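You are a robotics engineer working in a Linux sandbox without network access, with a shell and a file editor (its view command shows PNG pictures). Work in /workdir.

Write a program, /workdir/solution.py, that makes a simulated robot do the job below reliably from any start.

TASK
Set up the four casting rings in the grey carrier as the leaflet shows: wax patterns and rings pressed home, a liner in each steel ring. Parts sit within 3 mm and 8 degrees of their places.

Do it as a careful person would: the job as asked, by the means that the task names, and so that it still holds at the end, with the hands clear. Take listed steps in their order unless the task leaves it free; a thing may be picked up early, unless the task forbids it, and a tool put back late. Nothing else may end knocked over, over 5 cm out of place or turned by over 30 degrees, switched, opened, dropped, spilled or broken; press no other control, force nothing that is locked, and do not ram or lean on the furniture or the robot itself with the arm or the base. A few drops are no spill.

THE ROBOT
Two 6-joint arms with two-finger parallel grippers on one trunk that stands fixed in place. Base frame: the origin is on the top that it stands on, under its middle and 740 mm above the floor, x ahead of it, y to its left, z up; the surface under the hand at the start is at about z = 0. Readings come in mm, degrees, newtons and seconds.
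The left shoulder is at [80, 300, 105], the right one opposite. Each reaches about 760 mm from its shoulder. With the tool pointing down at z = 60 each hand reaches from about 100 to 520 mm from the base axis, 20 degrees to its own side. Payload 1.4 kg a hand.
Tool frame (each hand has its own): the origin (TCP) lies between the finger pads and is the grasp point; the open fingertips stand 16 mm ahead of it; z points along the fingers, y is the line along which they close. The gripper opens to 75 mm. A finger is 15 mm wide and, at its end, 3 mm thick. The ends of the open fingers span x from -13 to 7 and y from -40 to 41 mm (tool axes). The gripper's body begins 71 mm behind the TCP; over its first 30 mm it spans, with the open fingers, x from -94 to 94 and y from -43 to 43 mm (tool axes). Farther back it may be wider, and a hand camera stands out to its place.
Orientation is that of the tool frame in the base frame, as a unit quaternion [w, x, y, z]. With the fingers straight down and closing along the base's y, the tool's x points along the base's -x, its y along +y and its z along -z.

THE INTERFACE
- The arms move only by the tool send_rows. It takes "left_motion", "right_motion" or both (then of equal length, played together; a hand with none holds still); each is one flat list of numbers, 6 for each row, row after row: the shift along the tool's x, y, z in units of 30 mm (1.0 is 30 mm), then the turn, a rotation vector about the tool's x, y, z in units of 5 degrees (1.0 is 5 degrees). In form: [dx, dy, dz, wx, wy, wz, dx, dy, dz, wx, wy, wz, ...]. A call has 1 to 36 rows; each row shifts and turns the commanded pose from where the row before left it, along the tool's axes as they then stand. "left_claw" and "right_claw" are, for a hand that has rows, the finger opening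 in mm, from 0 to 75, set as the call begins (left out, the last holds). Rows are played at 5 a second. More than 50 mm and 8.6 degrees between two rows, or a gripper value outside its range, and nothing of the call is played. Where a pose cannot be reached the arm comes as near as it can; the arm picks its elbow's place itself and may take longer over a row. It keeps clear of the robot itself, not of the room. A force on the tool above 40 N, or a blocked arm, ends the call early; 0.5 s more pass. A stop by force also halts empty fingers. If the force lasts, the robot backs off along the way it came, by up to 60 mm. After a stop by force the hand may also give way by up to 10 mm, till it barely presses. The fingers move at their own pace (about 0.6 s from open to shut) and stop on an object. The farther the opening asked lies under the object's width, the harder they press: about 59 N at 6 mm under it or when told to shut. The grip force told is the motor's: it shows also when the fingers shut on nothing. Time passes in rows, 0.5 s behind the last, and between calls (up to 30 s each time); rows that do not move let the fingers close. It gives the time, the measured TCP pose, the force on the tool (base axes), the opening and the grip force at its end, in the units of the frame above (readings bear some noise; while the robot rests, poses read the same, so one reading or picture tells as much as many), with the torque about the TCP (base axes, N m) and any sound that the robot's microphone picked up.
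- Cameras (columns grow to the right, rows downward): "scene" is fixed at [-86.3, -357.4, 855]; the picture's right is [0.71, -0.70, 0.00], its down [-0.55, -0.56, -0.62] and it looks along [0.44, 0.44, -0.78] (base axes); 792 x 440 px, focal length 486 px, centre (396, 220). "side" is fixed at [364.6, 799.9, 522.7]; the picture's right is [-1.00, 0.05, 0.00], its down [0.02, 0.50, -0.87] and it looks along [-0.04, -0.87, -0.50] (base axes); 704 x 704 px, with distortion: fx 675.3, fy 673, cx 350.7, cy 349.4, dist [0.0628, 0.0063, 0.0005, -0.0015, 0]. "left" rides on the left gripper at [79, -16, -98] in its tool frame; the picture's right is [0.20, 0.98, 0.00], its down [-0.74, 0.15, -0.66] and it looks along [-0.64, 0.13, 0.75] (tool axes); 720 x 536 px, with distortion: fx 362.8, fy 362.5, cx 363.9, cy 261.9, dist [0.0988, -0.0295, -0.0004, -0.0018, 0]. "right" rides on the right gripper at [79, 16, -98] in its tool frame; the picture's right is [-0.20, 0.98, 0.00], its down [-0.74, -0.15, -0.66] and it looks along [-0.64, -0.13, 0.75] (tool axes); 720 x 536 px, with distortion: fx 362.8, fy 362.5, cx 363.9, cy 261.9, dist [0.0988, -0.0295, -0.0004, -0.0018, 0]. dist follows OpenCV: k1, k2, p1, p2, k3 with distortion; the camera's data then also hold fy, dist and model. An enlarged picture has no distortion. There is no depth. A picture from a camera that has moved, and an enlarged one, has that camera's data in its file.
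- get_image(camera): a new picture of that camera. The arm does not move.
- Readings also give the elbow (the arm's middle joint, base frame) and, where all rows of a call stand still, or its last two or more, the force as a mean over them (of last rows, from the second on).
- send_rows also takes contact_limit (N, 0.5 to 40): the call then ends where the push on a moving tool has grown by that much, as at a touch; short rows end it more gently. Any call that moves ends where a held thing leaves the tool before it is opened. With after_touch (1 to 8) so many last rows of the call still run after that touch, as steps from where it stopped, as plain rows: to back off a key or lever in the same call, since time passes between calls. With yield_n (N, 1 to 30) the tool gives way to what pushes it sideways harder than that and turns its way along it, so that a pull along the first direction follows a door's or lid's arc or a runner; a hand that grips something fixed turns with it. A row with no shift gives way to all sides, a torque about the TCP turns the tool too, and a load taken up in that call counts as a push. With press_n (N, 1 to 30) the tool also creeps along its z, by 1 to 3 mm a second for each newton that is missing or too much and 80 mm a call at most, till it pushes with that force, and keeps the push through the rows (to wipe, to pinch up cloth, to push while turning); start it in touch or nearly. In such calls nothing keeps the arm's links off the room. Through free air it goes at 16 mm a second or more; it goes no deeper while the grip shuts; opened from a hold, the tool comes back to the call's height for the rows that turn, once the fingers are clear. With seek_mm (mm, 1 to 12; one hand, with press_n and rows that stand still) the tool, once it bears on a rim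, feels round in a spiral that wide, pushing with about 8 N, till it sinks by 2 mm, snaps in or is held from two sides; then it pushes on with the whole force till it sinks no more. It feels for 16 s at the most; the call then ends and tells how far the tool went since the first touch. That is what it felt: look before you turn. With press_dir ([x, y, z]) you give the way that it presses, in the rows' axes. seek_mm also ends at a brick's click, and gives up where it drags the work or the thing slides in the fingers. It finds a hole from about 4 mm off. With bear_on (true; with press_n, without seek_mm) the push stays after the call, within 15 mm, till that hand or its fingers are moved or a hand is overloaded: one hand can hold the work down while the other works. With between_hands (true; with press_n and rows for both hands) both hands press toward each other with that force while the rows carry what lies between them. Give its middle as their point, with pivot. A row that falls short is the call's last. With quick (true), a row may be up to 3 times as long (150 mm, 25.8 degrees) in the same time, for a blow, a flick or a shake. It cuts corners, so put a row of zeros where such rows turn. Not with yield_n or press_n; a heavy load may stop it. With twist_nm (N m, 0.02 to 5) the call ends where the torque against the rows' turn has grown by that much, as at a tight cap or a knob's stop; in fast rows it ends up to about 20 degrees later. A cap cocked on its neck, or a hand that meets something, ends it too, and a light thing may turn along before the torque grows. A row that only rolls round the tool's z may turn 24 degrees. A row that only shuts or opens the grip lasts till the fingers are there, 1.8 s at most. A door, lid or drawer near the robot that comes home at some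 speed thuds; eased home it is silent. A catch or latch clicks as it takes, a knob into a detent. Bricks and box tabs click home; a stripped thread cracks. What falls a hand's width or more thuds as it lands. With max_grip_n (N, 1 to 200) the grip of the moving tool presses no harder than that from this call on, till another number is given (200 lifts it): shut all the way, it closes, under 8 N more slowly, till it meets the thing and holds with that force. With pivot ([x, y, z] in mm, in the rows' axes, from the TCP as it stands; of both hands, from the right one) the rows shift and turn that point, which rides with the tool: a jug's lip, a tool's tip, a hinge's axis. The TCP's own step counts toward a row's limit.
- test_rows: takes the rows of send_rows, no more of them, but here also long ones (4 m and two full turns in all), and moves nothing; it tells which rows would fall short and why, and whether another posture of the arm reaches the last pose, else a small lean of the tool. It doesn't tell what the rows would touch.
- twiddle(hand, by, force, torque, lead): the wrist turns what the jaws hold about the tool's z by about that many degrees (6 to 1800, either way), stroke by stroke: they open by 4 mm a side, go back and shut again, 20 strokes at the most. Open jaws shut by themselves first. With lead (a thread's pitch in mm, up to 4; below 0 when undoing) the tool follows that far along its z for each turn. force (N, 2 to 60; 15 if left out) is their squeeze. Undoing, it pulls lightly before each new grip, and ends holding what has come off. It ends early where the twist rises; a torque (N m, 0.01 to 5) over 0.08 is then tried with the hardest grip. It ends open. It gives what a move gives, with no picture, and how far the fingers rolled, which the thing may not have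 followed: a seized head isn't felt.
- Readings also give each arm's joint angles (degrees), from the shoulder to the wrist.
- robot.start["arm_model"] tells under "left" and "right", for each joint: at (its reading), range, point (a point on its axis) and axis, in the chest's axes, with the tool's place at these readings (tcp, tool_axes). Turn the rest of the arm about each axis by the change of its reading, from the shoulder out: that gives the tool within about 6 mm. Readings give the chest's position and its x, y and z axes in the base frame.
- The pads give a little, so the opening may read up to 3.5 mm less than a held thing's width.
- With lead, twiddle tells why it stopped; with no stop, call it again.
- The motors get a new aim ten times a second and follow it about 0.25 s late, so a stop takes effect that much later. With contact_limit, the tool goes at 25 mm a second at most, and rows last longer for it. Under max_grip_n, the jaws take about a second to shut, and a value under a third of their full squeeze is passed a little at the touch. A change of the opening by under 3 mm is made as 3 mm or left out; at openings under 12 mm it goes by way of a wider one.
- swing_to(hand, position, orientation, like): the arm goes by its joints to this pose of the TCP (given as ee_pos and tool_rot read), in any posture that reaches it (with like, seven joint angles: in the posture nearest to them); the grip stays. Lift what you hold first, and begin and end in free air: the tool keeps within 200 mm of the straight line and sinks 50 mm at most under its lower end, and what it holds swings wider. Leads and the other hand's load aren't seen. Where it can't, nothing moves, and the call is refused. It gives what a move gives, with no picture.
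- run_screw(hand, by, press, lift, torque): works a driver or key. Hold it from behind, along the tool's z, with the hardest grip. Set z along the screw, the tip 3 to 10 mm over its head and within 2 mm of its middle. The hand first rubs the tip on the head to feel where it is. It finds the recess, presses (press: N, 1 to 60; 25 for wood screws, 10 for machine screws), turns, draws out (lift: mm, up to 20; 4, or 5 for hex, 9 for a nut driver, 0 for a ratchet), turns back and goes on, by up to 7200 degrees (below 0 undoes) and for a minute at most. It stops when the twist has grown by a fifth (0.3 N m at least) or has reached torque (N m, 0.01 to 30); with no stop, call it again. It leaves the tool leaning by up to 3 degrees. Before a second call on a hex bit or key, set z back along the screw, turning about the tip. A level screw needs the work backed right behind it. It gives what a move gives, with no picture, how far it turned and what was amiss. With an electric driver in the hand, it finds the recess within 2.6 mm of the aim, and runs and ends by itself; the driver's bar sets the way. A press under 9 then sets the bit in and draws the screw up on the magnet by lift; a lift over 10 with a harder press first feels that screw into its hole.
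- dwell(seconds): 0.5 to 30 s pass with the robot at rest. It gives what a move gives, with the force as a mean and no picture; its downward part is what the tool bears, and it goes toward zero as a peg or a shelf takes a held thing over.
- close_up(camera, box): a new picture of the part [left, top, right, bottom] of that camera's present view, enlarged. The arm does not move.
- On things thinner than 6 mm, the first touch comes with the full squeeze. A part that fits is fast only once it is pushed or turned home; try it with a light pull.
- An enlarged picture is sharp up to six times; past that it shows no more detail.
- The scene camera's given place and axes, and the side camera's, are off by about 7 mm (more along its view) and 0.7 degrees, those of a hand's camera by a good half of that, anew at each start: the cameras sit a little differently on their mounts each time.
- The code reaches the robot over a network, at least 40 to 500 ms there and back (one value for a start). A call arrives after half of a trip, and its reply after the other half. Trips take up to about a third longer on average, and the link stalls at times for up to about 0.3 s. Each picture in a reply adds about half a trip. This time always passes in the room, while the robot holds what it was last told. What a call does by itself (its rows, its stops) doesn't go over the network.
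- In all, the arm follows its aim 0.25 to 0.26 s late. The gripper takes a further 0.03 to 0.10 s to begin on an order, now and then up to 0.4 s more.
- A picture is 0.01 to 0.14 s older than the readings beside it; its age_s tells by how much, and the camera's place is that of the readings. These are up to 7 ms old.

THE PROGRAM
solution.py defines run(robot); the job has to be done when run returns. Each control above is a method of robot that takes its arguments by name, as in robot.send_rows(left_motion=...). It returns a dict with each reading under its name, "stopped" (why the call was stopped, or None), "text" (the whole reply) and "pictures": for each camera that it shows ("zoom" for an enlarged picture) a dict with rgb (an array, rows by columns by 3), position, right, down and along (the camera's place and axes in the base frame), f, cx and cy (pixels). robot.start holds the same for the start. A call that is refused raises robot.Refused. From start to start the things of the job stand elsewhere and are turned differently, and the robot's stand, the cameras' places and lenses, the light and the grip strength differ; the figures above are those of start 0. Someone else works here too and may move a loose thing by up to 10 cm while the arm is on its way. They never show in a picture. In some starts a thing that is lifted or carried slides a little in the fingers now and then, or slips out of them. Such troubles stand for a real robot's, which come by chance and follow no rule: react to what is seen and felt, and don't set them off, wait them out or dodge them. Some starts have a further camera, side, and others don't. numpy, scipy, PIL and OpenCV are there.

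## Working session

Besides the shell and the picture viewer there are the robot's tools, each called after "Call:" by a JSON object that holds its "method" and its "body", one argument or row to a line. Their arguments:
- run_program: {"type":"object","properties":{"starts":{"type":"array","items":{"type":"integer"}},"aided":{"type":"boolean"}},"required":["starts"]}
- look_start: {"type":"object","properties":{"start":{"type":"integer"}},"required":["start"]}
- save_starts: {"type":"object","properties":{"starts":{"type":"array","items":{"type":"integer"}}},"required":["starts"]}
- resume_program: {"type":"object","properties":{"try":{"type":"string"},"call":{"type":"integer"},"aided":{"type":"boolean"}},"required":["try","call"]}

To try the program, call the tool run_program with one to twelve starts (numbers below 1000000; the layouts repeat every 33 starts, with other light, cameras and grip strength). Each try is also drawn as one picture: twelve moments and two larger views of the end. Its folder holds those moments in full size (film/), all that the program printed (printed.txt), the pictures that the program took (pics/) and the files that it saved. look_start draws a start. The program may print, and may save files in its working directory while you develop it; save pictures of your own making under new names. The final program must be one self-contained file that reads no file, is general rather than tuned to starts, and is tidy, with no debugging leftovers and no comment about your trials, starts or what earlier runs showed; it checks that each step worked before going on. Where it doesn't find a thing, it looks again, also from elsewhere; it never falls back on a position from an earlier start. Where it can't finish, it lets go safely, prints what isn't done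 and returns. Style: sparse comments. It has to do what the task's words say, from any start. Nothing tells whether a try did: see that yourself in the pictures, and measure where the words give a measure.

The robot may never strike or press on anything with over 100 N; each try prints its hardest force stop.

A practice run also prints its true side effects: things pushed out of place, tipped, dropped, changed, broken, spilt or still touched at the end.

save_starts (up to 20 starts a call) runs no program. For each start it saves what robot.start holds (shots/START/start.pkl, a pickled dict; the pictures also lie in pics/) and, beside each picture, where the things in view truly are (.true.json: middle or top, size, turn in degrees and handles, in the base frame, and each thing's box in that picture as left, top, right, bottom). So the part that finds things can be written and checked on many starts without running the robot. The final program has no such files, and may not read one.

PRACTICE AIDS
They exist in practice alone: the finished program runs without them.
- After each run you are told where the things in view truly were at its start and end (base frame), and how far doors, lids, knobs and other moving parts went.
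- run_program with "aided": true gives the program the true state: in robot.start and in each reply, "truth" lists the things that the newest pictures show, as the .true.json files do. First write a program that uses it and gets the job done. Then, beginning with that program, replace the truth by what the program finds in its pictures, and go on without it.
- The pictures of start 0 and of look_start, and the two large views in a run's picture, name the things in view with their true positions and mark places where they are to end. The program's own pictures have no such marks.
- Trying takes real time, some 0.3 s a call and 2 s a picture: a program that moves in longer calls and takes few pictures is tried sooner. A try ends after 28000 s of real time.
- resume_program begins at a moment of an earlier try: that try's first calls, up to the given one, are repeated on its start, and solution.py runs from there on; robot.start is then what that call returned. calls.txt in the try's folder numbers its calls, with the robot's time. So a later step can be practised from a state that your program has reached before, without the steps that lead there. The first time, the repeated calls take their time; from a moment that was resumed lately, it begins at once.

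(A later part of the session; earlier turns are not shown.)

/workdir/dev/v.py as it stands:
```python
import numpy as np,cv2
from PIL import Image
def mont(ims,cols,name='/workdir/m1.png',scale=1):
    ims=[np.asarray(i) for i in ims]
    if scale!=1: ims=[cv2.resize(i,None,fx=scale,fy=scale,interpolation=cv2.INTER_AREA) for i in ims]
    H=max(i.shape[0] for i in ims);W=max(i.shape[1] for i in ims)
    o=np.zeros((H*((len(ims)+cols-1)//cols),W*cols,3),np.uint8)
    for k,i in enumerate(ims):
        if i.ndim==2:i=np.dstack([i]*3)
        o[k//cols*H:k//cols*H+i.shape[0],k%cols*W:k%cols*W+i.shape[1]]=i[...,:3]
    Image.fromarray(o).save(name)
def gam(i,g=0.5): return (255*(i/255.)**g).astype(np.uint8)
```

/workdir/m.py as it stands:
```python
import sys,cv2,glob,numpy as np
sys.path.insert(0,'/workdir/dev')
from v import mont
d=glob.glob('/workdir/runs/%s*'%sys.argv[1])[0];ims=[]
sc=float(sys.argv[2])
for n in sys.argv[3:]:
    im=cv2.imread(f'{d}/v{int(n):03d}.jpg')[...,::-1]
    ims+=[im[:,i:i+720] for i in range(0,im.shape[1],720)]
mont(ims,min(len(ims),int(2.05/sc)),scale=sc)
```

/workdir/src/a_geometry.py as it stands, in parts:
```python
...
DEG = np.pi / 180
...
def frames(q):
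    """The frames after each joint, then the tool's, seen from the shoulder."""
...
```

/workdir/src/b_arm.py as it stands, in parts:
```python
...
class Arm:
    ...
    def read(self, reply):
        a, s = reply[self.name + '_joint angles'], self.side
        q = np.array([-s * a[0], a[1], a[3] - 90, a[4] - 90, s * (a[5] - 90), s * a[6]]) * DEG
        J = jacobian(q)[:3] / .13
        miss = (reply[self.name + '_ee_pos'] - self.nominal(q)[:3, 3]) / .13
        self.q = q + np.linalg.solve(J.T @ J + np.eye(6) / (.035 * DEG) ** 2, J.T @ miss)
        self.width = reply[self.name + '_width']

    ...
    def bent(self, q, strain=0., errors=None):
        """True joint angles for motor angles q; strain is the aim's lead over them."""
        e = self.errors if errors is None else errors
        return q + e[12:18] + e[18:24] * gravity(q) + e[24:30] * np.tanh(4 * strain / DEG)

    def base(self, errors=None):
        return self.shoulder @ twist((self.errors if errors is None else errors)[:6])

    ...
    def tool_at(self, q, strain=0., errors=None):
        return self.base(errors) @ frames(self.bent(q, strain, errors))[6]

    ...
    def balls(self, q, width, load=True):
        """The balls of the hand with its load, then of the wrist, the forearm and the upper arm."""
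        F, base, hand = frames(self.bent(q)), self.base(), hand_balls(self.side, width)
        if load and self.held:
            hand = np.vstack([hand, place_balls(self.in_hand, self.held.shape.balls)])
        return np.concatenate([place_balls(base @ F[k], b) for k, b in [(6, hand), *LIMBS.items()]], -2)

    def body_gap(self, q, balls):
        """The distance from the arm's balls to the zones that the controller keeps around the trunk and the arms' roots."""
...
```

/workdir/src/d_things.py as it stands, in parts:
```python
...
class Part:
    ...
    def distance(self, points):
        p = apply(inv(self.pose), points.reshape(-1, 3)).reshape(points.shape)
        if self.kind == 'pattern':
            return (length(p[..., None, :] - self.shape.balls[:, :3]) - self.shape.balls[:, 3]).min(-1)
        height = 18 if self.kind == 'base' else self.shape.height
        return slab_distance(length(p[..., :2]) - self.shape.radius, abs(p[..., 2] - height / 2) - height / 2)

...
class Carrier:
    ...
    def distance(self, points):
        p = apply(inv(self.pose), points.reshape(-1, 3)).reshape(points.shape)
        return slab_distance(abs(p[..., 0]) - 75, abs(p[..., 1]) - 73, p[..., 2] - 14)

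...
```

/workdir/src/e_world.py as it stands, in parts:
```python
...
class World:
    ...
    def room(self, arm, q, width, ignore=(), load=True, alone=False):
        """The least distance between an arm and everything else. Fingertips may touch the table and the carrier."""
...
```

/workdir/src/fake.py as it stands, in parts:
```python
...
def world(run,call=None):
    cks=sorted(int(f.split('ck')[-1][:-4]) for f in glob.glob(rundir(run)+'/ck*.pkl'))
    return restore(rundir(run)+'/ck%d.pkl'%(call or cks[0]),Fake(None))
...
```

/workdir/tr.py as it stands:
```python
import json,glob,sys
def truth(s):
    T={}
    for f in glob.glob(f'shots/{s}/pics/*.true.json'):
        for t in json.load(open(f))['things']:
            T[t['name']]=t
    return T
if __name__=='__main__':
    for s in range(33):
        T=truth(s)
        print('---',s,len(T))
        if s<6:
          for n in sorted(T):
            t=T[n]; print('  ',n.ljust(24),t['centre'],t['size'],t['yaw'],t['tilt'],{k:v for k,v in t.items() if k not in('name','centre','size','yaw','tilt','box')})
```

View /workdir/m1.png

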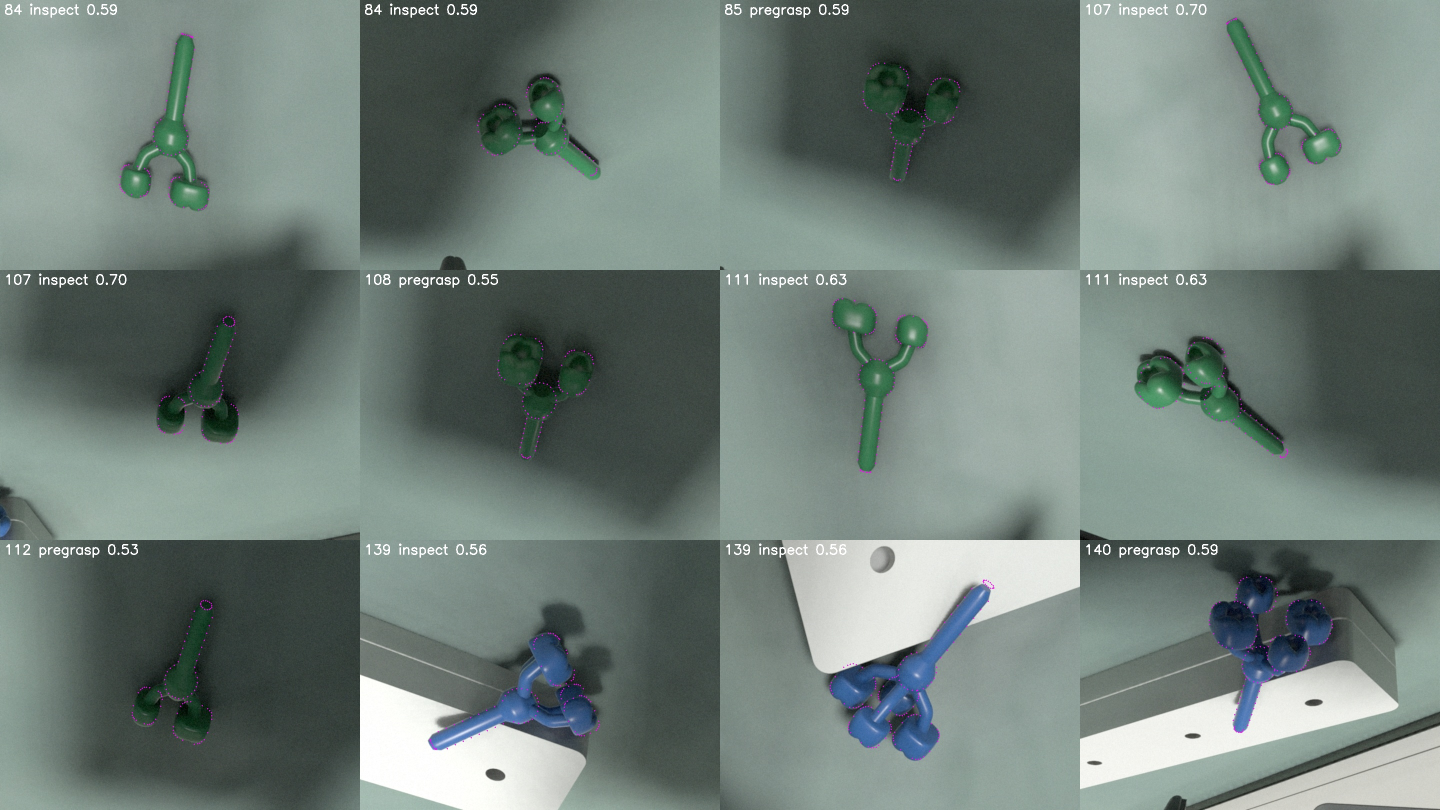

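```bash
cd /workdir; head -1 runs/033_start43/log.txt | cut -c1-1200;  awk '/=====/{p=/red wax/} p' runs/033_start43/log.txt | grep -v -E 'anchor|off hover' | head -150 | cut -c1-150
```

```text
[123] short ['right hand out of reach, approached as far as the arm can: row 5 (row 5: the arm would meet the other arm; short by 6.0 mm and 1.0 degrees)', "right joints allow a turn about the tool's z of: [150.0, -30.0]"] [ 84.   40.7 -42.6 -11.4  -3.3  32.8] [ 85.   42.2 -44.3  -8.6  -4.9  31.4]
[336] ===== red wax pattern t=756
[342] #59 inspect share 0.40 [394.4 112.4   6.9] 110.01
[342] #60 inspect share 0.46 [394.1 112.6   8.3] 81.32
[342] plan red wax pattern worth 20.0 left tilt 30 roll 0 False 9 0
[345] #61 pregrasp share 0.56
[349] grasp miss True [ 0.6 -0.5  1.1 -0.6  0.6 -1.7] -1.26
[351] width 0.0 10.0
[351] SETBACK red wax pattern the grip missed it
[533] ===== red wax pattern t=1091
[539] #98 inspect share 0.65 [400.3 110.7   3.1] 88.92
[539] plan red wax pattern worth 20.0 left tilt 30 roll 0 False 9 0
[542] #99 pregrasp share 0.59
[547] grasp miss True [ 0.2  0.4 -0.6  0.1 -0.2 -1.8] 0.44
[549] width 8.6 10.0
[551] fitting 15.0 tilt 58
[557] witness [ -13.2 -148.1   96.9] 0.67
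[559] #102 held share 0.59 [ 0.2 -0.1 -0.4  0.  -0.5 -0.3]
[563] #105 held share 0.57 [ 0.1  0.  -0.3  0.   0.2 -0. ]
[566] #108 held share 0.56 [-0.2  0.1  0.3 -0.1 -0.1 -0. ]
[570] #111 held share 0.57 [-0.1  0.1  0.2 -0.   0.   0.1]
[572] #114 held share 0.58 [-0.  -0.  -0.  -0.1  0.1 -0. ]
[574] #117 held share 0.56 [ 0.  -0.   0.  -0.1 -0.  -0.1]
[577] lowered 3.93 [ 0.4 -6.5 -2.9]
[579] #120 held share 0.53 [ 0.7 -0.3 -0.1  0.6 -7.9 -1.2]
[579] seen at [-0.6 -1.4 -3.3] 6.49
[583] #123 held share 0.56 [ 0.4 -0.3 -1.3  0.2 -0.5  0. ]
[589] #126 held share 0.57 [-0.5  0.2  0.8  0.3 -0.3  0.2]
[596] #129 held share 0.58 [-0.2  0.2  0.3  0.1 -0.3 -0.1]
[600] #132 held share 0.58 [ 0.9 -0.3 -1.2  0.2  0.5 -0.1]
[604] #135 held share 0.58 [-0.8  0.1  1.2 -0.1 -0.1 -0.5]
[609] lowered 8.98 [ 1.2 -3.1  2.2]
[611] #138 held share 0.51 [ 0.1 -0.1 -0.1 -0.  -2.  -0.2]
[611] seen at [ 1.5 -1.9  2.1] 4.76
[615] #141 held share 0.56 [-0.  -0.   0.1  0.2 -1.1  0.1]
[620] #144 held share 0.60 [-0.6  0.3  0.7  0.3 -0.1  0.4]
[627] #147 held share 0.60 [ 0.2  0.1 -0.2  0.2 -0.3  0.2]
[630] #150 held share 0.60 [-0.1  0.1  0.1  0.1  0.1 -0.1]
[632] #153 held share 0.61 [ 0.  -0.1 -0.1  0.1  0.1 -0.4]
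[633] !! send_rows stopped in row 3 (left hand): the arm was blocked (forearm on something outside); the commanded pose is now the measured one []
[633] short ["left joints allow a turn about the tool's z of: [80.0, -50.0]", 'the left forearm leant on something, up to 43 N', 'hardest press of bas
[635] SETBACK red wax pattern stopped in row 3 (left hand): the arm was blocked (forearm on something outside); the commanded pose is now the measured
[646] set down 0.76
[785] ===== red wax pattern t=1482
[791] #176 inspect share 0.55 [403.2 110.2   1.6] 87.99
[791] plan red wax pattern worth 15.0 left tilt 15 roll 0 True 9 0
[794] #177 pregrasp share 0.63
[797] grasp miss True [-0.5  0.1  0.8 -0.3 -0.  -0.2] -0.61
[799] width 9.0 10.0
[808] set down 1.48
[817] #178 inspect share 0.65 [329.7 289.2   4.6] 87.78
[817] plan red wax pattern worth 20.0 left tilt 30 roll 0 False 9 0
[822] #179 pregrasp share 0.66
[828] grasp miss True [ 1.4 -0.4 -1.3  0.5 -0.6 -0.3] 1.75
[830] width 9.1 10.0
[832] fitting 15.0 tilt 58
[838] witness [ 118.7 -151.7   68.2] 0.3
[840] #182 held share 0.65 [ 0.8 -0.1  0.4 -2.3 -0.6  2.1]
[844] #185 held share 0.66 [-0.2 -0.1  0.3 -0.1  0.6  0.2]
[855] #188 held share 0.63 [ 0.   0.   0.  -0.1 -0.3  0.1]
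[857] #191 held share 0.65 [ 0.1  0.  -0.1 -0.  -0.3 -0. ]
[859] #194 held share 0.66 [-0.  -0.  -0.  -0.1  0.1 -0. ]
[861] #197 held share 0.63 [-0.1  0.   0.2 -0.   0.4 -0.1]
[862] short ["left hand out of reach, approached as far as the arm can: row 1 (row 1: the arm would meet the robot's body; short by 12.0 mm and 5.0 de
[864] SETBACK red wax pattern the arm fell short
[871] set down 0.31
[880] ===== red wax pattern t=1634
[886] #198 inspect share 0.71 [328.1 287.3   3.3] 86.35
[886] plan red wax pattern worth 20.0 left tilt 30 roll 0 False 9 0
[891] #199 pregrasp share 0.58
[897] grasp miss True [ 1.  -1.4 -1.3  0.4  0.2 -1.5] 1.67
[899] width 9.1 10.0
[901] fitting 15.0 tilt 55
[907] witness [ 113.5 -138.1   84.4] 0.45
[909] #202 held share 0.59 [ 1.7 -0.2 -0.1 -4.2  0.8  5.7]
[913] #205 held share 0.65 [-0.3 -0.   0.1 -0.1  0.1  0. ]
[916] short ["left hand out of reach, approached as far as the arm can: row 1 (row 1: the arm would meet the robot's body; short by 5.0 mm and 4.0 deg
[918] SETBACK red wax pattern the arm fell short
[927] set down 0.17
[936] ===== red wax pattern t=1729
[942] #206 inspect share 0.68 [329.3 286.4   5.2] 86.67
[942] plan red wax pattern worth 20.0 left tilt 30 roll 0 False 9 0
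[945] #207 pregrasp share 0.64
[951] grasp miss True [ 0.8 -0.4 -1.5  0.4  0.9  1.5] 1.74
[953] width 9.0 10.0
[955] fitting 15.0 tilt 55
[961] witness [ 133.2 -163.   115. ] 0.13
[963] #210 held share 0.65 [ 1.1 -0.1  1.8 -1.7  0.9  2. ]
[967] #213 held share 0.64 [-0.1 -0.   0.2 -0.2  0.4  0.1]
[970] short ["left hand out of reach, approached as far as the arm can: row 1 (row 1: the arm would meet the robot's body; short by 4.0 mm and 3.0 deg
[972] SETBACK red wax pattern the arm fell short
[981] set down 0.33
[990] ===== red wax pattern t=1811
[996] #214 inspect share 0.50 [326.2 283.5   4.2] 87.1
[996] plan red wax pattern worth 20.0 left tilt 30 roll 0 False 9 0
[1001] #215 pregrasp share 0.65
[1008] grasp miss True [ 1.8  0.9 -1.5  1.   0.6  2.1] 2.2
[1010] width 9.4 10.0
[1012] fitting 15.0 tilt 56
[1018] witness [ 151.1 -158.6   89.1] 0.09
[1020] #218 held share 0.67 [ 0.8  0.1  0.4  2.6 -2.3 -4.4]
[1024] #221 held share 0.66 [-0.2  0.2  0.4  0.3  0.8 -0.3]
[1033] #224 held share 0.66 [-0.1  0.   0.1  0.  -0.   0. ]
[1036] #227 held share 0.66 [-0.   0.1  0.1  0.1  0.2 -0.1]
[1038] #230 held share 0.65 [ 0.  -0.   0.  -0.  -0.   0.1]
[1042] #233 held share 0.69 [-0.   0.  -0.1 -0.  -0.3  0.1]
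[1046] lowered -0.42 [-1.   0.6 -7.2]
[1048] #236 held share 0.60 [ 0.2 -0.1  0.1 -0.2 -0.8  0.1]
[1048] seen at [-0.5  0.1 -7.8] 3.67
[1058] #238 review share 0.55 [-0.2  0.2  0.4] 0.88 [55.  54.7 51.1]
[1063] touch -0.19 [-0.3  0.   0.3]
[1064]    force [-1.3 -0.4  8.6] [ 0.6 -0.1  1.2]
[1066] !! send_rows None ['heard: snap']
[1066]    force [-0.9 -0.6 14.9] [ 1.6 -1.   0.4]
```

```bash
cd /workdir; grep -E '^\[(633|862|916|970)\] short' runs/033_start43/log.txt; grep ' map ' runs/033_start43/log.txt | cut -c1-900; sed -n '/^\[55[0-9]\]/,/^\[63[4-9]\]/p' runs/033_start43/log.txt | grep -E 'off hover|lowered|anchor' | cut -c1-100 | head -50; grep -E 'short' runs/033_start58/log.txt
```

```text
[633] short ["left joints allow a turn about the tool's z of: [80.0, -50.0]", 'the left forearm leant on something, up to 43 N', 'hardest press of base, trunk or arm so far: 43 N', 'stops so far: 1', 'stopped in row 3 (left hand): the arm was blocked (forearm on something outside); the commanded pose is now the measured one'] [ 41.2  13.5  61.6 -31.4 -65.8  51.8] [ 41.8  20.4  63.5 -35.5 -66.3  52.2]
[862] short ["left hand out of reach, approached as far as the arm can: row 1 (row 1: the arm would meet the robot's body; short by 12.0 mm and 5.0 degrees)", "left joints allow a turn about the tool's z of: [0.0, -40.0]", 'hardest press of base, trunk or arm so far: 43 N', 'stops so far: 1'] [-55.9 -51.9  71.6 -51.6  53.6  56. ] [-55.9 -48.3  72.5 -51.6  54.4  50.9]
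[916] short ["left hand out of reach, approached as far as the arm can: row 1 (row 1: the arm would meet the robot's body; short by 5.0 mm and 4.0 degrees)", "left joints allow a turn about the tool's z of: [0.0, -30.0]", 'hardest press of base, trunk or arm so far: 43 N', 'stops so far: 1'] [-48.4 -58.6  72.6 -53.4  44.7  51.4] [-49.3 -58.   74.1 -54.2  44.   47.6]
[970] short ["left hand out of reach, approached as far as the arm can: row 1 (row 1: the arm would meet the robot's body; short by 4.0 mm and 3.0 degrees)", "left joints allow a turn about the tool's z of: [0.0, -50.0]", 'hardest press of base, trunk or arm so far: 43 N', 'stops so far: 1'] [-51.4 -50.7  69.  -52.1  47.5  49.8] [-51.7 -53.1  71.5 -52.6  48.5  47.4]
[136] map [280.  180.4] [('red sprue base', array([364.7, 299.4,  11.4])), ('green sprue base', array([532.5, 485.6,  11.6])), ('yellow sprue base', array([318.6, 482.7,  11.9])), ('blue sprue base', array([184.2, 353.8,  10.7])), ('red wax pattern', array([393. , 113. ,   2.6])), ('green wax pattern', array([465. , 518. ,   2.6])), ('yellow wax pattern', array([255. , 392. ,   5.7])), ('blue wax pattern', array([390. , 236. ,   7.3])), ('small steel ring', array([471.1, 147.3,  17.3])), ('green silicone ring', array([158.3,  60.5,  20.5])), ('yellow silicone ring', array([255.3, -43.8,  27.3])), ('large steel ring', array([ 53.8, 119.4,  28.1])), ('small ring liner', array([266.3,  41.5,  25.5])), ('large ring liner', array([402.1, -69.9,  24.8]))]
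[558] #100 anchor share 0.71 [-1.5  2.  -0.5]
[559] #101 anchor share 0.90 [-2.5  1.  -0.4]
[562] #103 anchor share 0.49 [-2.1  2.  -0.4]
[563] #104 anchor share 0.89 [-2.8  1.1 -0.4]
[563] off hover [ 1.4  1.4  4.   0.4 -0.9  0. ]
[565] #106 anchor share 0.71 [-1.9  1.4 -0.4]
[566] #107 anchor share 0.88 [-2.8  1.  -0.3]
[566] off hover [ 0.4 -0.3 -1.4  0.1  0.   0. ]
[569] #109 anchor share 0.67 [-2.   1.8 -0.4]
[570] #110 anchor share 0.87 [-2.8  0.6 -0.4]
[570] off hover [-0.3  0.2  0.2 -0.5  1.1  0. ]
[571] #112 anchor share 0.67 [-1.9  2.  -0.4]
[572] #113 anchor share 0.87 [-2.8  0.4 -0.5]
[572] off hover [-0.2  0.3  0.1 -0.4  1.1  0. ]
[573] #115 anchor share 0.67 [-1.7  2.2 -0.3]
[574] #116 anchor share 0.87 [-2.8  0.1 -0.6]
[574] off hover [ 0.   0.6  0.1 -0.4  1.   0. ]
[577] lowered 3.93 [ 0.4 -6.5 -2.9]
[578] #118 anchor share 0.77 [-2.3  1.   0.7]
[579] #119 anchor share 0.85 [-2.7  0.3 -0.4]
[582] #121 anchor share 0.74 [-1.4  2.  -0.5]
[583] #122 anchor share 0.88 [-2.5  0.3 -0.4]
[583] off hover [ 3.3  1.8  4.2 -2.6 -9.3 -0.2]
[588] #124 anchor share 0.48 [-1.8  1.2 -0.4]
[589] #125 anchor share 0.88 [-2.4  0.3 -0.2]
[589] off hover [-1.6 -1.2  0.4 -0.3 -0.2  0. ]
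[595] #127 anchor share 0.38 [-0.9  1.7 -0.4]
[596] #128 anchor share 0.88 [-2.5  0.3 -0.3]
[596] off hover [-0.3 -0.1  1.5  1.7  0.4  0.1]
[599] #130 anchor share 0.41 [-1.9  2.7 -1.1]
[600] #131 anchor share 0.88 [-2.5  0.2 -0.3]
[600] off hover [-1.6 -0.1  2.8  2.   0.4  0.1]
[603] #133 anchor share 0.46 [-2.2  0.5 -0.3]
[604] #134 anchor share 0.87 [-2.6  0.3 -0.2]
[604] off hover [-1.  -1.5 -1.4  1.4 -0.9  0.1]
[609] lowered 8.98 [ 1.2 -3.1  2.2]
[610] #136 anchor share 0.73 [-3.   0.4 -0.1]
[611] #137 anchor share 0.88 [-2.6  0.  -0.3]
[614] #139 anchor share 0.71 [-1.1  1.9 -2.4]
[615] #140 anchor share 0.88 [-2.5  0.3 -0.3]
[615] off hover [ 6.8  5.5  5.1  1.5 -9.5 -0.1]
[619] #142 anchor share 0.41 [-1.   1.5 -2.2]
[620] #143 anchor share 0.88 [-2.5  0.2 -0.2]
[620] off hover [-0.8 -0.5 -0.1 -0.3  1.1  0. ]
[626] #145 anchor share 0.41 [-1.2  1.8 -2.4]
[627] #146 anchor share 0.88 [-2.5  0.1 -0.2]
[627] off hover [ 0.1 -0.3  0.9  1.2  0.   0.1]
[629] #148 anchor share 0.41 [-1.3  1.5 -2.2]
[630] #149 anchor share 0.88 [-2.3 -0.2 -0.5]
[630] off hover [-0.7 -0.5  0.7  1.5 -0.6  0.1]
[1190] short ["left hand out of reach, approached as far as the arm can: row 1 (row 1: the arm would meet the robot's body; short by 9.0 mm and 3.0 degrees)", "left joints allow a turn about the tool's z of: [90.0, 0.0]"] [ 99.6 -10.   58.8 -32.4 -47.4  64.5] [ 98.1  -8.8  59.2 -31.6 -46.9  62.5]
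[1192] SETBACK green silicone ring the arm fell short
[1199] refused left hand would fall short: row 5 (row 5: the arm would meet the other arm; short by 4.0 mm and 0.0 degrees; no clear posture reaches the last pose from here) [ 17.2  -5.9  29.7 -20.4 -32.4 -97.9] [ 18.   -2.5  40.4 -35.2 -33.5 -98. ]
[1204] refused left hand would fall short: row 5 (row 5: the arm would meet the other arm; short by 4.0 mm and 0.0 degrees; no clear posture reaches the last pose from here) [ 17.2  -7.8  31.6 -23.  -33.5 -97.9] [ 18.   -2.5  40.4 -35.2 -33.5 -98. ]
[1209] refused left hand would fall short: row 5 (row 5: the arm would meet the other arm; short by 4.0 mm and 0.0 degrees; no clear posture reaches the last pose from here) [ 17.2  -6.9  31.6 -23.  -33.5 -97.9] [ 18.   -2.5  40.4 -35.2 -33.5 -98. ]
```

```bash
cd /workdir; python3 m.py 033_start43 0.5 60 61 102 120 153 197
```

```text
(no output)
```

View /workdir/m1.png

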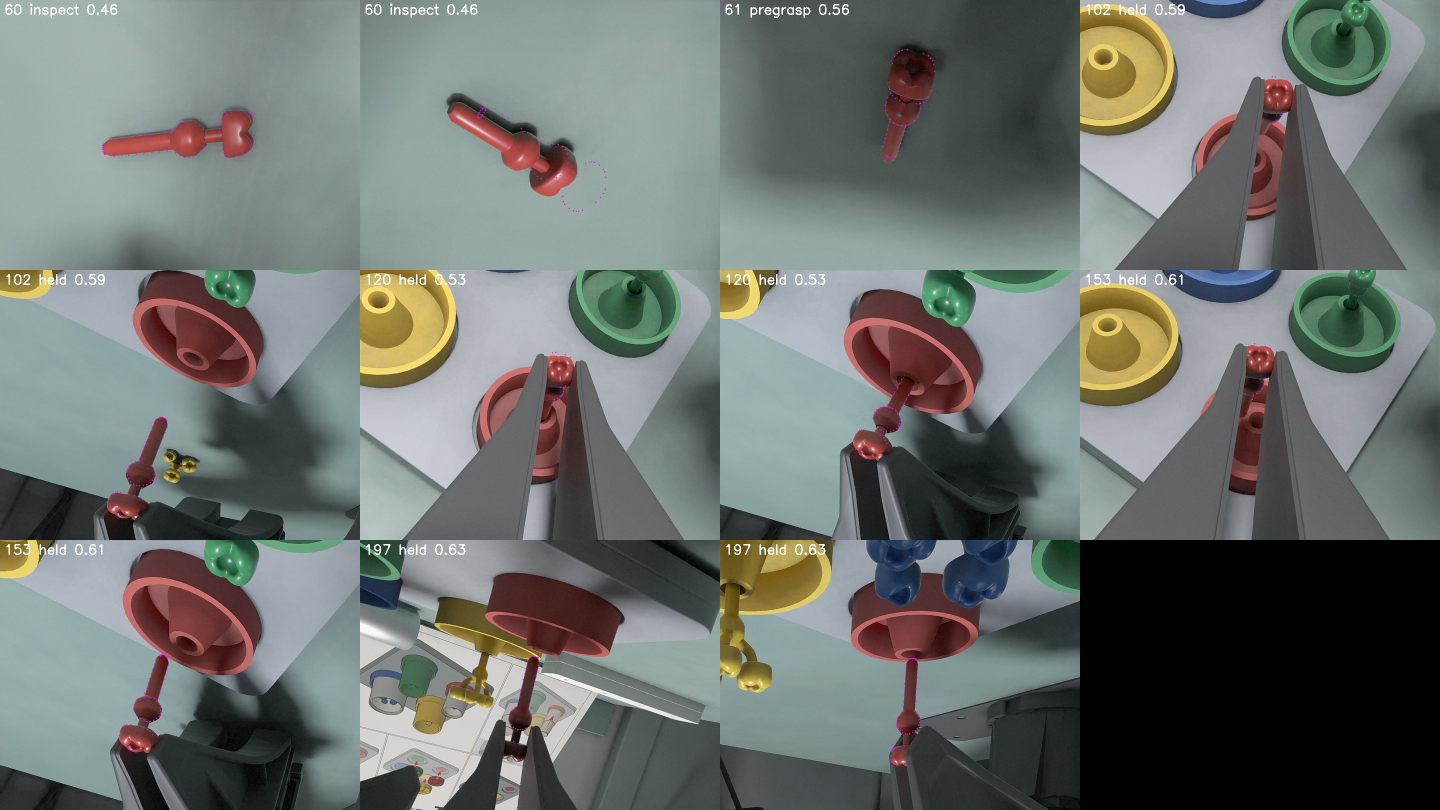

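```bash
cd /workdir; cat > t9.py <<'E'
exec(open('/workdir/src/fake.py').read())
w=world('033_start43',533);a=w.arms[0]
np.set_printoptions(precision=1,suppress=True,linewidth=170)
q=np.array([ 41.2,13.5,61.6,-31.4,-65.8,51.8])*DEG
F=frames(a.bent(q))
for k in range(7):print(k,(a.base()@F[k])[:3,3])
b=a.balls(q,9)
for i in range(52,len(b)):
    print(i,b[i],'%.0f'%w.clutter.distance(b[i:i+1,:3])[0],'z-r %.0f'%(b[i,2]-b[i,3])) if b[i,2]-b[i,3]<60 else 0
print(w.room(a,q,9,w.parts))
for q in ([-55.9,-48.3,72.5,-51.6,54.4,50.9],[-49.3,-58.,74.1,-54.2,44.,47.6],[-51.7,-53.1,71.5,-52.6,48.5,47.4],[98.1,-8.8,59.2,-31.6,-46.9,62.5],[-55.9,-51.9,71.6,-51.6,53.6,56.],[-48.4,-58.6,72.6,-53.4,44.7,51.4],[-51.4,-50.7,69.,-52.1,47.5,49.8]):
    q=np.array(q)*DEG;print(a.body_gap(q,a.balls(q,9)),(a.base()@frames(a.bent(q))[4])[:3,3],a.tool_at(q)[:3,3])
from tr import truth
T=truth(10)
for n in T:print(n,T[n]['centre'],T[n]['size'],T[n]['yaw'])
E
python3 t9.py; cat dev/body.py | head -60
```

```text
0 [ 54.8 301.3 106.3]
1 [ 70.4 313.7 106.4]
2 [117.3 348.9 363.8]
3 [213.5 427.2 144.2]
4 [178.1 399.5  85.4]
5 [178.1 399.5  85.4]
6 [247.6 242.6  75. ]
52 [233.7 343.4  21.5  16. ] 119 z-r 5
53 [209.  332.5  21.   16. ] 97 z-r 5
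54 [184.3 321.6  20.5  16. ] 79 z-r 5
55 [236.4 336.1  45.2  16. ] 129 z-r 29
56 [211.7 325.2  44.7  16. ] 109 z-r 29
57 [187.  314.3  44.3  16. ] 92 z-r 28
58 [239.2 328.7  69.   16. ] 142 z-r 53
59 [214.5 317.8  68.5  16. ] 124 z-r 52
60 [189.8 306.9  68.   16. ] 105 z-r 52
64 [200.6 351.   29.8  18. ] 88 z-r 12
65 [203.8 342.1  64.6  32. ] 108 z-r 33
66 [194.1 363.8  72.4  32. ] 103 z-r 40
67 [184.4 385.5  80.3  32. ] 102 z-r 48
68 [174.7 407.1  88.1  32. ] 105 z-r 56
76 [209.  424.4  55.   38. ] 112 z-r 17
77 [222.7 435.4  41.7  36. ] 123 z-r 6
6.533396855191626
20.32480798028206 [112.  207.  174.8] [230.7 227.9  52.1]
19.908404980072362 [114.9 223.8 182.9] [231.9 218.6  56.9]
26.146320296227458 [116.5 214.5 188.1] [234.2 221.8  63. ]
47.10422365444367 [ 39.3 465.1 147.8] [191.8 440.2  72.3]
27.659383334575068 [110.3 209.7 185. ] [233.5 217.   65.2]
25.671653523303334 [116.  224.8 190.9] [236.1 218.1  68. ]
36.920954836526136 [120.7 209.6 197. ] [236.8 214.1  70.1]
ring carrier [270.0, 192.0, 7.0] [150.0, 146.0, 14.0] -94.0
red sprue base [347.0, 316.0, 11.0] [43.0, 43.0, 22.0] -62.0
small ring liner [264.0, 53.0, 25.0] [29.0, 29.0, 50.0] 68.0
green sprue base [505.0, 510.0, 11.0] [49.0, 49.0, 22.0] 23.0
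yellow sprue base [292.0, 498.0, 11.0] [54.0, 54.0, 22.0] -2.0
blue sprue base [164.0, 360.0, 11.0] [59.0, 59.0, 22.0] 4.0
large ring liner [406.0, -51.0, 25.0] [45.0, 45.0, 50.0] 123.0
red wax pattern [387.0, 130.0, 4.0] [9.0, 10.0, 36.0] -119.0
small steel ring [462.0, 171.0, 17.0] [34.0, 34.0, 54.0] -21.0
green wax pattern [435.0, 538.0, 4.0] [20.0, 10.0, 36.0] -32.0
green silicone ring [154.0, 66.0, 20.0] [40.0, 40.0, 54.0] 109.0
yellow wax pattern [228.0, 408.0, 6.0] [21.0, 22.0, 36.0] -177.0
yellow silicone ring [257.0, -33.0, 27.0] [45.0, 45.0, 54.0] -131.0
blue wax pattern [376.0, 253.0, 7.0] [28.0, 26.0, 36.0] 30.0
large steel ring [47.0, 119.0, 27.0] [50.0, 50.0, 54.0] 52.0
incisal pin [439.0, -237.0, 49.0] [14.0, 14.0, 86.0] -90.0


def tool_balls(hand, width):
    balls = []
    for s in (-1, 1):
        for x, z, r in ((5, 14, 2), (1, 14, 2), (-3, 14, 2), (4, 7, 3), (-2, 7, 3), (-8, 7, 3), (3, -1, 4), (-6, -1, 4), (-14, -1, 4),
                        (2, -11, 5), (-10, -11, 5), (-21, -11, 5), (0, -23, 7), (-15, -23, 7), (-29, -23, 7),
                        (-2, -37, 9), (-21, -37, 9), (-40, -38, 9), (-3, -54, 11), (-28, -54, 11), (-52, -50, 11), (-68, -57, 11),
                        (-85, -62, 11), (-3, -68, 11), (-28, -68, 11), (-55, -68, 11)):
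            balls.append((x, s * (width / 2 + r * 0.8), z, r))
    balls += [(x, y, -76, 16) for x in (-82, -57, -32, -7) for y in (-27, 0, 27)]
    balls += [(-44, 0, z, 32) for z in (-100, -125, -150, -175)] + [(-80, 0, -98, 18)]
    balls += [(x, -SIDE[hand] * (x + 44) * 0.14, -121 + x * 0.14, 8) for x in (-5, 10, 25, 40, 55, 70)]
    return np.array(balls + [(86, -18 * SIDE[hand], -107, 18)], float)


def arm_balls(hand, q, width):
    T, p, ax = chain(hand, q)
    B = tool_balls(hand, width)
    B[:, :3] = B[:, :3] @ T[:3, :3].T + T[:3, 3]
    up = (p[3] - p[4]) / 74
    links = [(*(p[4] + ax[4] * a + up * b), r) for a, b, r in ((50, 0, 38), (72, 0, 36), (35, 45, 34), (0, 74, 42))]
    links += [(*(p[2] + (p[3] - p[2]) * t), 46) for t in (0, .2, .4, .6, .8)]
    links += [(*(p[1] + (p[2] - p[1]) * t), 40) for t in (.4, .6, .8)]
    return np.vstack([B, links])
```

```bash
cd /workdir; awk '/=====/{p=/small steel/} p' runs/033_start43/log.txt | head -64 | cut -c1-120;  awk '/=====/{p=/green sili/} p' runs/033_start43/log.txt | grep -v -E 'anchor|held' | cut -c1-120
```

```text
[1071] ===== small steel ring t=1944
[1077] #239 inspect share 0.69 [471.9 148.4  14.8] 89.72
[1077] plan small steel ring worth 15.0 right tilt 38 roll 0 True 9 0
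[1084] #240 pregrasp share 0.67
[1090] grasp miss True [ 1.6 -0.2  4.9 -2.5 -1.  -1.7] -4.76
[1092] width 33.4 34.0
[1095] #241 held share 0.75 [ 0.8 -0.3 -0.9 -1.5 -0.  -1.8]
[1102] set down 2.17
[1111] #242 inspect share 0.60 [184.  -16.4  18.6] 90.47
[1111] plan small steel ring worth 20.0 left tilt 34 roll 0 False 9 0
[1116] #243 pregrasp share 0.62
[1119] grasp miss True [-0.4  1.2  1.2  0.   0.5  0.4] -0.79
[1121] width 33.3 34.0
[1124] #244 held share 0.77 [ 0.2  0.1  1.4 -0.  -1.7 -0. ]
[1124] fitting 12.92 tilt 57
[1132] witness [  32.9 -162.4  109.2] 0.62
[1133] #245 anchor share 0.82 [-3.   0.3 -0.4]
[1134] #246 anchor share 0.85 [-2.1  0.5 -0.5]
[1134] #247 held share 0.76 [ 0.5 -0.1 -0.7 -2.   0.1  1.3]
[1139] #248 anchor share 0.71 [-3.3  0.4  0.4]
[1140] #249 anchor share 0.79 [-2.3  0.6 -0.6]
[1140] #250 held share 0.77 [-0.2  0.1  0.1  0.6  0.1 -0.2]
[1140] off hover [-0.5  2.1  0.9  1.4  0.5  0. ]
[1144] #251 anchor share 0.76 [-2.   1.4  0.2]
[1145] #252 anchor share 0.80 [-2.4  0.5 -0.5]
[1145] #253 held share 0.71 [ 0.2 -0.  -0.3 -1.   0.   0.7]
[1145] off hover [ 1.5 -1.6  0.1  0.8  1.  -0. ]
[1149] #254 anchor share 0.74 [-2.   1.1  0. ]
[1150] #255 anchor share 0.81 [-2.3  0.5 -0.6]
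[1150] #256 held share 0.69 [ 0.  -0.1 -0.1  1.  -0.  -0.7]
[1150] off hover [ 0.1  0.5  1.  -0.8  0.7 -0. ]
[1153] lowered 2.75 [-2.  -4.1 -2.3]
[1154] #257 anchor share 0.37 [-2.3  0.7 -0. ]
[1155] #258 anchor share 0.52 [-4.   1.8 -2.4]
[1155] SETBACK small steel ring its place is not where it was
[1158] refused left hand would fall short: row 32, 33, 34, 35, 36 (row 32: the arm would meet the other arm; short by 10
[1158] free hands left the arm cannot go there
[1161] refused left hand would fall short: row 33, 34, 35, 36 (row 33: the arm would meet the other arm; short by 11.0 m
[1161] free hands left the arm cannot go there
[1164] refused left hand would fall short: row 30, 31, 32, 33, 34, 35, 36 (row 30: the arm would meet the other arm; sho
[1164] free hands left the arm cannot go there
[1502] ===== small steel ring t=2780
[1510] #331 inspect share 0.05 [194.6 -12.2  17.3] 90.45
[1510] #332 inspect share 0.08 [199.7 -14.1  18.2] 92.01
[1510] SETBACK small steel ring it is not where it was
[1526] ===== small steel ring t=2821
[1585] carrier [280.1 180.9] 0.78
[1585] carrier [280.3 181. ] 0.65
[1585] found [('small steel ring', array([459.7, 423.5,  16.6]))]
[1593] #337 inspect share 0.18 [463.4 424.1  16. ] 88.96
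[1593] #338 inspect share 0.19 [463.1 424.2  15.6] 90.31
[1593] SETBACK small steel ring it is not where it was
[1598] ===== small steel ring t=2927
[1657] carrier [281.4 179.4] 0.68
[1657] carrier [281.3 179.4] 0.68
[1657] found [('small steel ring', array([ 432.1, -166.6,   16.8]))]
[1665] #339 inspect share 0.23 [ 436.7 -164.    17. ] 90.55
[1665] #340 inspect share 0.25 [ 436.2 -168.8   18.3] 92.08
[1665] SETBACK small steel ring it is not where it was
[1670] ===== small steel ring t=3040
[1731] carrier [279.8 180. ] 0.74
[1731] carrier [279.7 180. ] 0.74
[1731] found [('small steel ring', array([ 426.9, -272.1,   15.6]))]
[1739] #341 inspect share 0.25 [ 425.4 -271.2   18.4] 87.88
[1166] ===== green silicone ring t=2109
[1225] carrier [279.4 180.5] 0.63
[1225] carrier [279.4 180.8] 0.64
[1225] found []
[1231] #259 inspect share 0.64 [158.5  61.1  21.6] 89.89
[1231] plan green silicone ring worth 15.0 right tilt 0 roll 0 True 9 0
[1238] #260 pregrasp share 0.78
[1251] grasp miss True [ 0.4  0.7 -0.4 -0.2 -0.7  0. ] 0.39
[1253] width 28.5 40.0
[1261] set down 0.01
[1272] #262 inspect share 0.73 [232.9 -63.   21.3] 89.95
[1272] plan green silicone ring worth 20.0 right tilt 30 roll 0 False 9 0
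[1275] #263 pregrasp share 0.81
[1279] grasp miss True [-3.5  1.7 -0.8  1.3 -0.7  0.3] -1.13
[1281] width 28.2 40.0
[1284] fitting 15.0 tilt 58
[1290] witness [ 99.4 205.4 179.2] 0.21
[1298] off hover [-4.2 -1.4 -2.7  0.2 -1.2 -0. ]
[1303] off hover [ 0.  -0.3 -0.9  0.9 -2.4 -0. ]
[1305] off hover [-0.1 -0.2 -1.3  0.9 -2.4 -0. ]
[1307] off hover [-0.3 -0.1 -1.7  0.9 -2.4 -0. ]
[1309] off hover [-0.1 -0.1 -1.6  0.9 -2.1 -0. ]
[1310] lowered -0.85 [-0.7  0.7 -5.8]
[1312] seen at [-0.3  0.1 -5.7] 2.77
[1322] #287 review share 0.54 [-0.7  0.7  2.2] 5.76 [54.1 53.9 51.5]
[1330] touch 2.27 [-0.3 -0.7  2.8]
[1331]    force [ 3.1 -1.4 12.8] [ 3.5 -2.8  4.9]
[1333] !! send_rows None ['heard: snap']
[1333]    force [ 1.5 -1.8 19.4] [ 4.2 -2.4  3.8]
[1337] #289 review share 0.56 [-1.3  0.8  1.8] 5.76 [55.8 55.6 46. ]
[1337] SETBACK green silicone ring it did not go home
[1344] set down 0.61
[1515] ===== green silicone ring t=2803
[1521] #335 review share 0.59 [-0.4 -0.2  0.8] 0.42 [59.3 52.7 56.4]
```

```bash
cd /workdir; awk '/=====/{p=/liner/} p' runs/033_start58/log.txt | grep -v -E 'anchor|held' | cut -c1-120
```

```text
[1444] ===== small ring liner t=2376
[1450] #250 inspect share 0.88 [156.4 294.9  26.1] 0.16
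[1450] plan small ring liner worth -1.0 left tilt 0 roll 0 True 4.5 4
[1453] #251 pregrasp share 0.85
[1459] grasp miss True [ 1.1 -0.3  1.  -0.7  1.3 -2.5] -1.04
[1461] width 28.1 29.4
[1469] set down -0.58
[1478] #253 inspect share 0.76 [335.  206.1  25.7] 0.48
[1478] plan small ring liner worth 17.0 left tilt 15 roll 0 False 9 0
[1481] #254 pregrasp share 0.79
[1487] grasp miss True [ 0.3 -0.2 -0.4 -0.   0.2  3.3] 0.33
[1489] width 27.8 29.4
[1492] fitting 15.0 tilt 14
[1498] witness [  15.8 -321.9   93.2] -0.25
[1504] off hover [ 1.6 -2.8  5.2  0.  -1.2 -0. ]
[1516] off hover [-0.4 -0.1  1.8  0.4  1.  -0. ]
[1525] off hover [ 0.5 -0.4  1.9  0.4  1.1 -0. ]
[1528] off hover [ 0.1  0.5  0.2  0.7  1.4 -0. ]
[1529] lowered -0.86 [-0.9 -0.3 -0.9]
[1531] seen at [-0.8 -0.4 -0.4] 2.6
[1535] off hover [-0.6  0.   4.6  0.9  2.6 -0. ]
[1541] off hover [ 0.8 -0.4 -0.5  0.3  0.5 -0. ]
[1551] off hover [-0.2 -0.6  1.3  0.1 -0.2 -0. ]
[1555] off hover [-0.2  0.5  1.3  0.3 -0.2 -0. ]
[1556] lowered -0.01 [-1.3  0.1 -0. ]
[1558] seen at [-0.9 -0.3  0.3] 0.58
[1562] off hover [-0.8  0.5  4.4  0.6  0.9 -0. ]
[1569] off hover [ 0.1 -1.8  0.4  0.4  2.1 -0. ]
[1572] off hover [ 0.1  0.1  0.3  0.7  1.9 -0. ]
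[1573] lowered -0.33 [-1.  -0.3 -0.3]
[1575] seen at [-0.8 -0.8 -0.7] 3.17
[1579] off hover [-0.6  0.7  4.9  1.   2.8 -0. ]
[1584] off hover [ 1.2 -0.4  2.4  0.3 -0.2 -0. ]
[1594] off hover [ 0.5  0.7 -3.  -0.4  1.5 -0. ]
[1604] off hover [ 0.3  0.2 -2.7 -0.6  1.4 -0. ]
[1614] off hover [ 0.3  0.  -0.5 -0.6  0.5 -0. ]
[1615] lowered -0.39 [-0.3  0.2 -0.4]
[1617] seen at [-0.  -0.4  0.1] 0.86
[1627] lined 85 [-0.1 -0.1]
[1627] #320 review share 0.65 [-0.9  0.1  0.6] 0.34 [65.3 39.2]
[1632] #322 review share 0.52 [ 0.8  2.3 -3.4] 0.46 [41.3 49.9 51.6]
[1637] #324 review share 0.72 [-0.1 -3.6  1.5] 0.92 [68.4 72.5]
[1643] #327 review share 0.76 [-2.5  0.8  2.2] 0.25 [75.5 64.6]
[1651] #330 review share 0.75 [-0.4 -0.5  0.4] 0.81 [75.  75.4]
[1656] lined 75 [-0.1 -0.1]
[1656] #332 review share 0.63 [-0.7 -0.4  2.1] 0.7 [63.5 35.6]
[1662] touch 2.46 [-0.6  1.5  3. ]
[1663]    force [-0.4  0.1  4.1] [-1.  -0.3  5.6]
[1667] lined 78 [-0.  -0.1]
[1667] #334 review share 0.65 [-0.6 -0.3  2.3] 0.9 [64.9 38.7]
[1667] SETBACK small ring liner it did not go home
[1675] lined 163 [ 0.1 -0.1]
[1675] #337 review share 0.73 [-0.3  2.9  0.6] 3.27 [73.  22.2]
[1684] touch 1.91 [-0.4  1.   2.4]
[1685]    force [-0.2  0.7  4.8] [0.8 0.1 4. ]
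[1689] lined 78 [-0.1 -0.1]
[1689] #340 review share 0.67 [-0.9  0.   0.5] 0.33 [67.3 46.4]
[1693] END t=2702
```

```bash
cd /workdir; python3 m.py 033_start43 0.5 254 255 257 258 287 289 335; python3 - <<'E'
import shutil;shutil.copy('/workdir/m1.png','/workdir/m2.png')
E
python3 m.py 033_start58 0.5 320 322 324 327 330 332 334 337; sed -n '/^\[1617\]/,$p' runs/033_start58/log.txt | cut -c1-100 | head -40
```

```text
[1617] #317 anchor share 0.69 [-1.9  1.4  2.7]
[1617] #318 held share 0.64 [ 0.2 -0.4 -0.5 -0.   0.2 -0.4]
[1617] seen at [-0.  -0.4  0.1] 0.86
[1627] #319 anchor share 0.64 [-2.2  0.2  0.5]
[1627] lined 85 [-0.1 -0.1]
[1627] #320 review share 0.65 [-0.9  0.1  0.6] 0.34 [65.3 39.2]
[1632] #321 anchor share 0.55 [-3.2 -1.9 -3. ]
[1632] #322 review share 0.52 [ 0.8  2.3 -3.4] 0.46 [41.3 49.9 51.6]
[1637] #323 anchor share 0.43 [-1.4  2.4 -1.3]
[1637] #324 review share 0.72 [-0.1 -3.6  1.5] 0.92 [68.4 72.5]
[1640] #325 anchor share 0.25 [-0.2  0.   0. ]
[1643] #326 anchor share 0.54 [ 2.5 -1.7 -2.6]
[1643] #327 review share 0.76 [-2.5  0.8  2.2] 0.25 [75.5 64.6]
[1646] #328 anchor share 0.57 [-2.4 -1.7 -2.4]
[1651] #329 anchor share 0.80 [-1.  -0.1 -0.6]
[1651] #330 review share 0.75 [-0.4 -0.5  0.4] 0.81 [75.  75.4]
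[1656] #331 anchor share 0.62 [-1.3  2.3 -1.6]
[1656] lined 75 [-0.1 -0.1]
[1656] #332 review share 0.63 [-0.7 -0.4  2.1] 0.7 [63.5 35.6]
[1662] touch 2.46 [-0.6  1.5  3. ]
[1663]    force [-0.4  0.1  4.1] [-1.  -0.3  5.6]
[1667] #333 anchor share 0.55 [-1.1  1.3 -1.8]
[1667] lined 78 [-0.  -0.1]
[1667] #334 review share 0.65 [-0.6 -0.3  2.3] 0.9 [64.9 38.7]
[1667] SETBACK small ring liner it did not go home
[1672] #335 anchor share 0.86 [-2.4  1.2 -2.2]
[1675] #336 anchor share 0.73 [-3.5 -1.1 -0.7]
[1675] lined 163 [ 0.1 -0.1]
[1675] #337 review share 0.73 [-0.3  2.9  0.6] 3.27 [73.  22.2]
[1678] #338 anchor share 0.60 [-1.7  1.   0.2]
[1684] touch 1.91 [-0.4  1.   2.4]
[1685]    force [-0.2  0.7  4.8] [0.8 0.1 4. ]
[1689] #339 anchor share 0.64 [-2.   0.2  0.7]
[1689] lined 78 [-0.1 -0.1]
[1689] #340 review share 0.67 [-0.9  0.   0.5] 0.33 [67.3 46.4]
[1693] END t=2702
```

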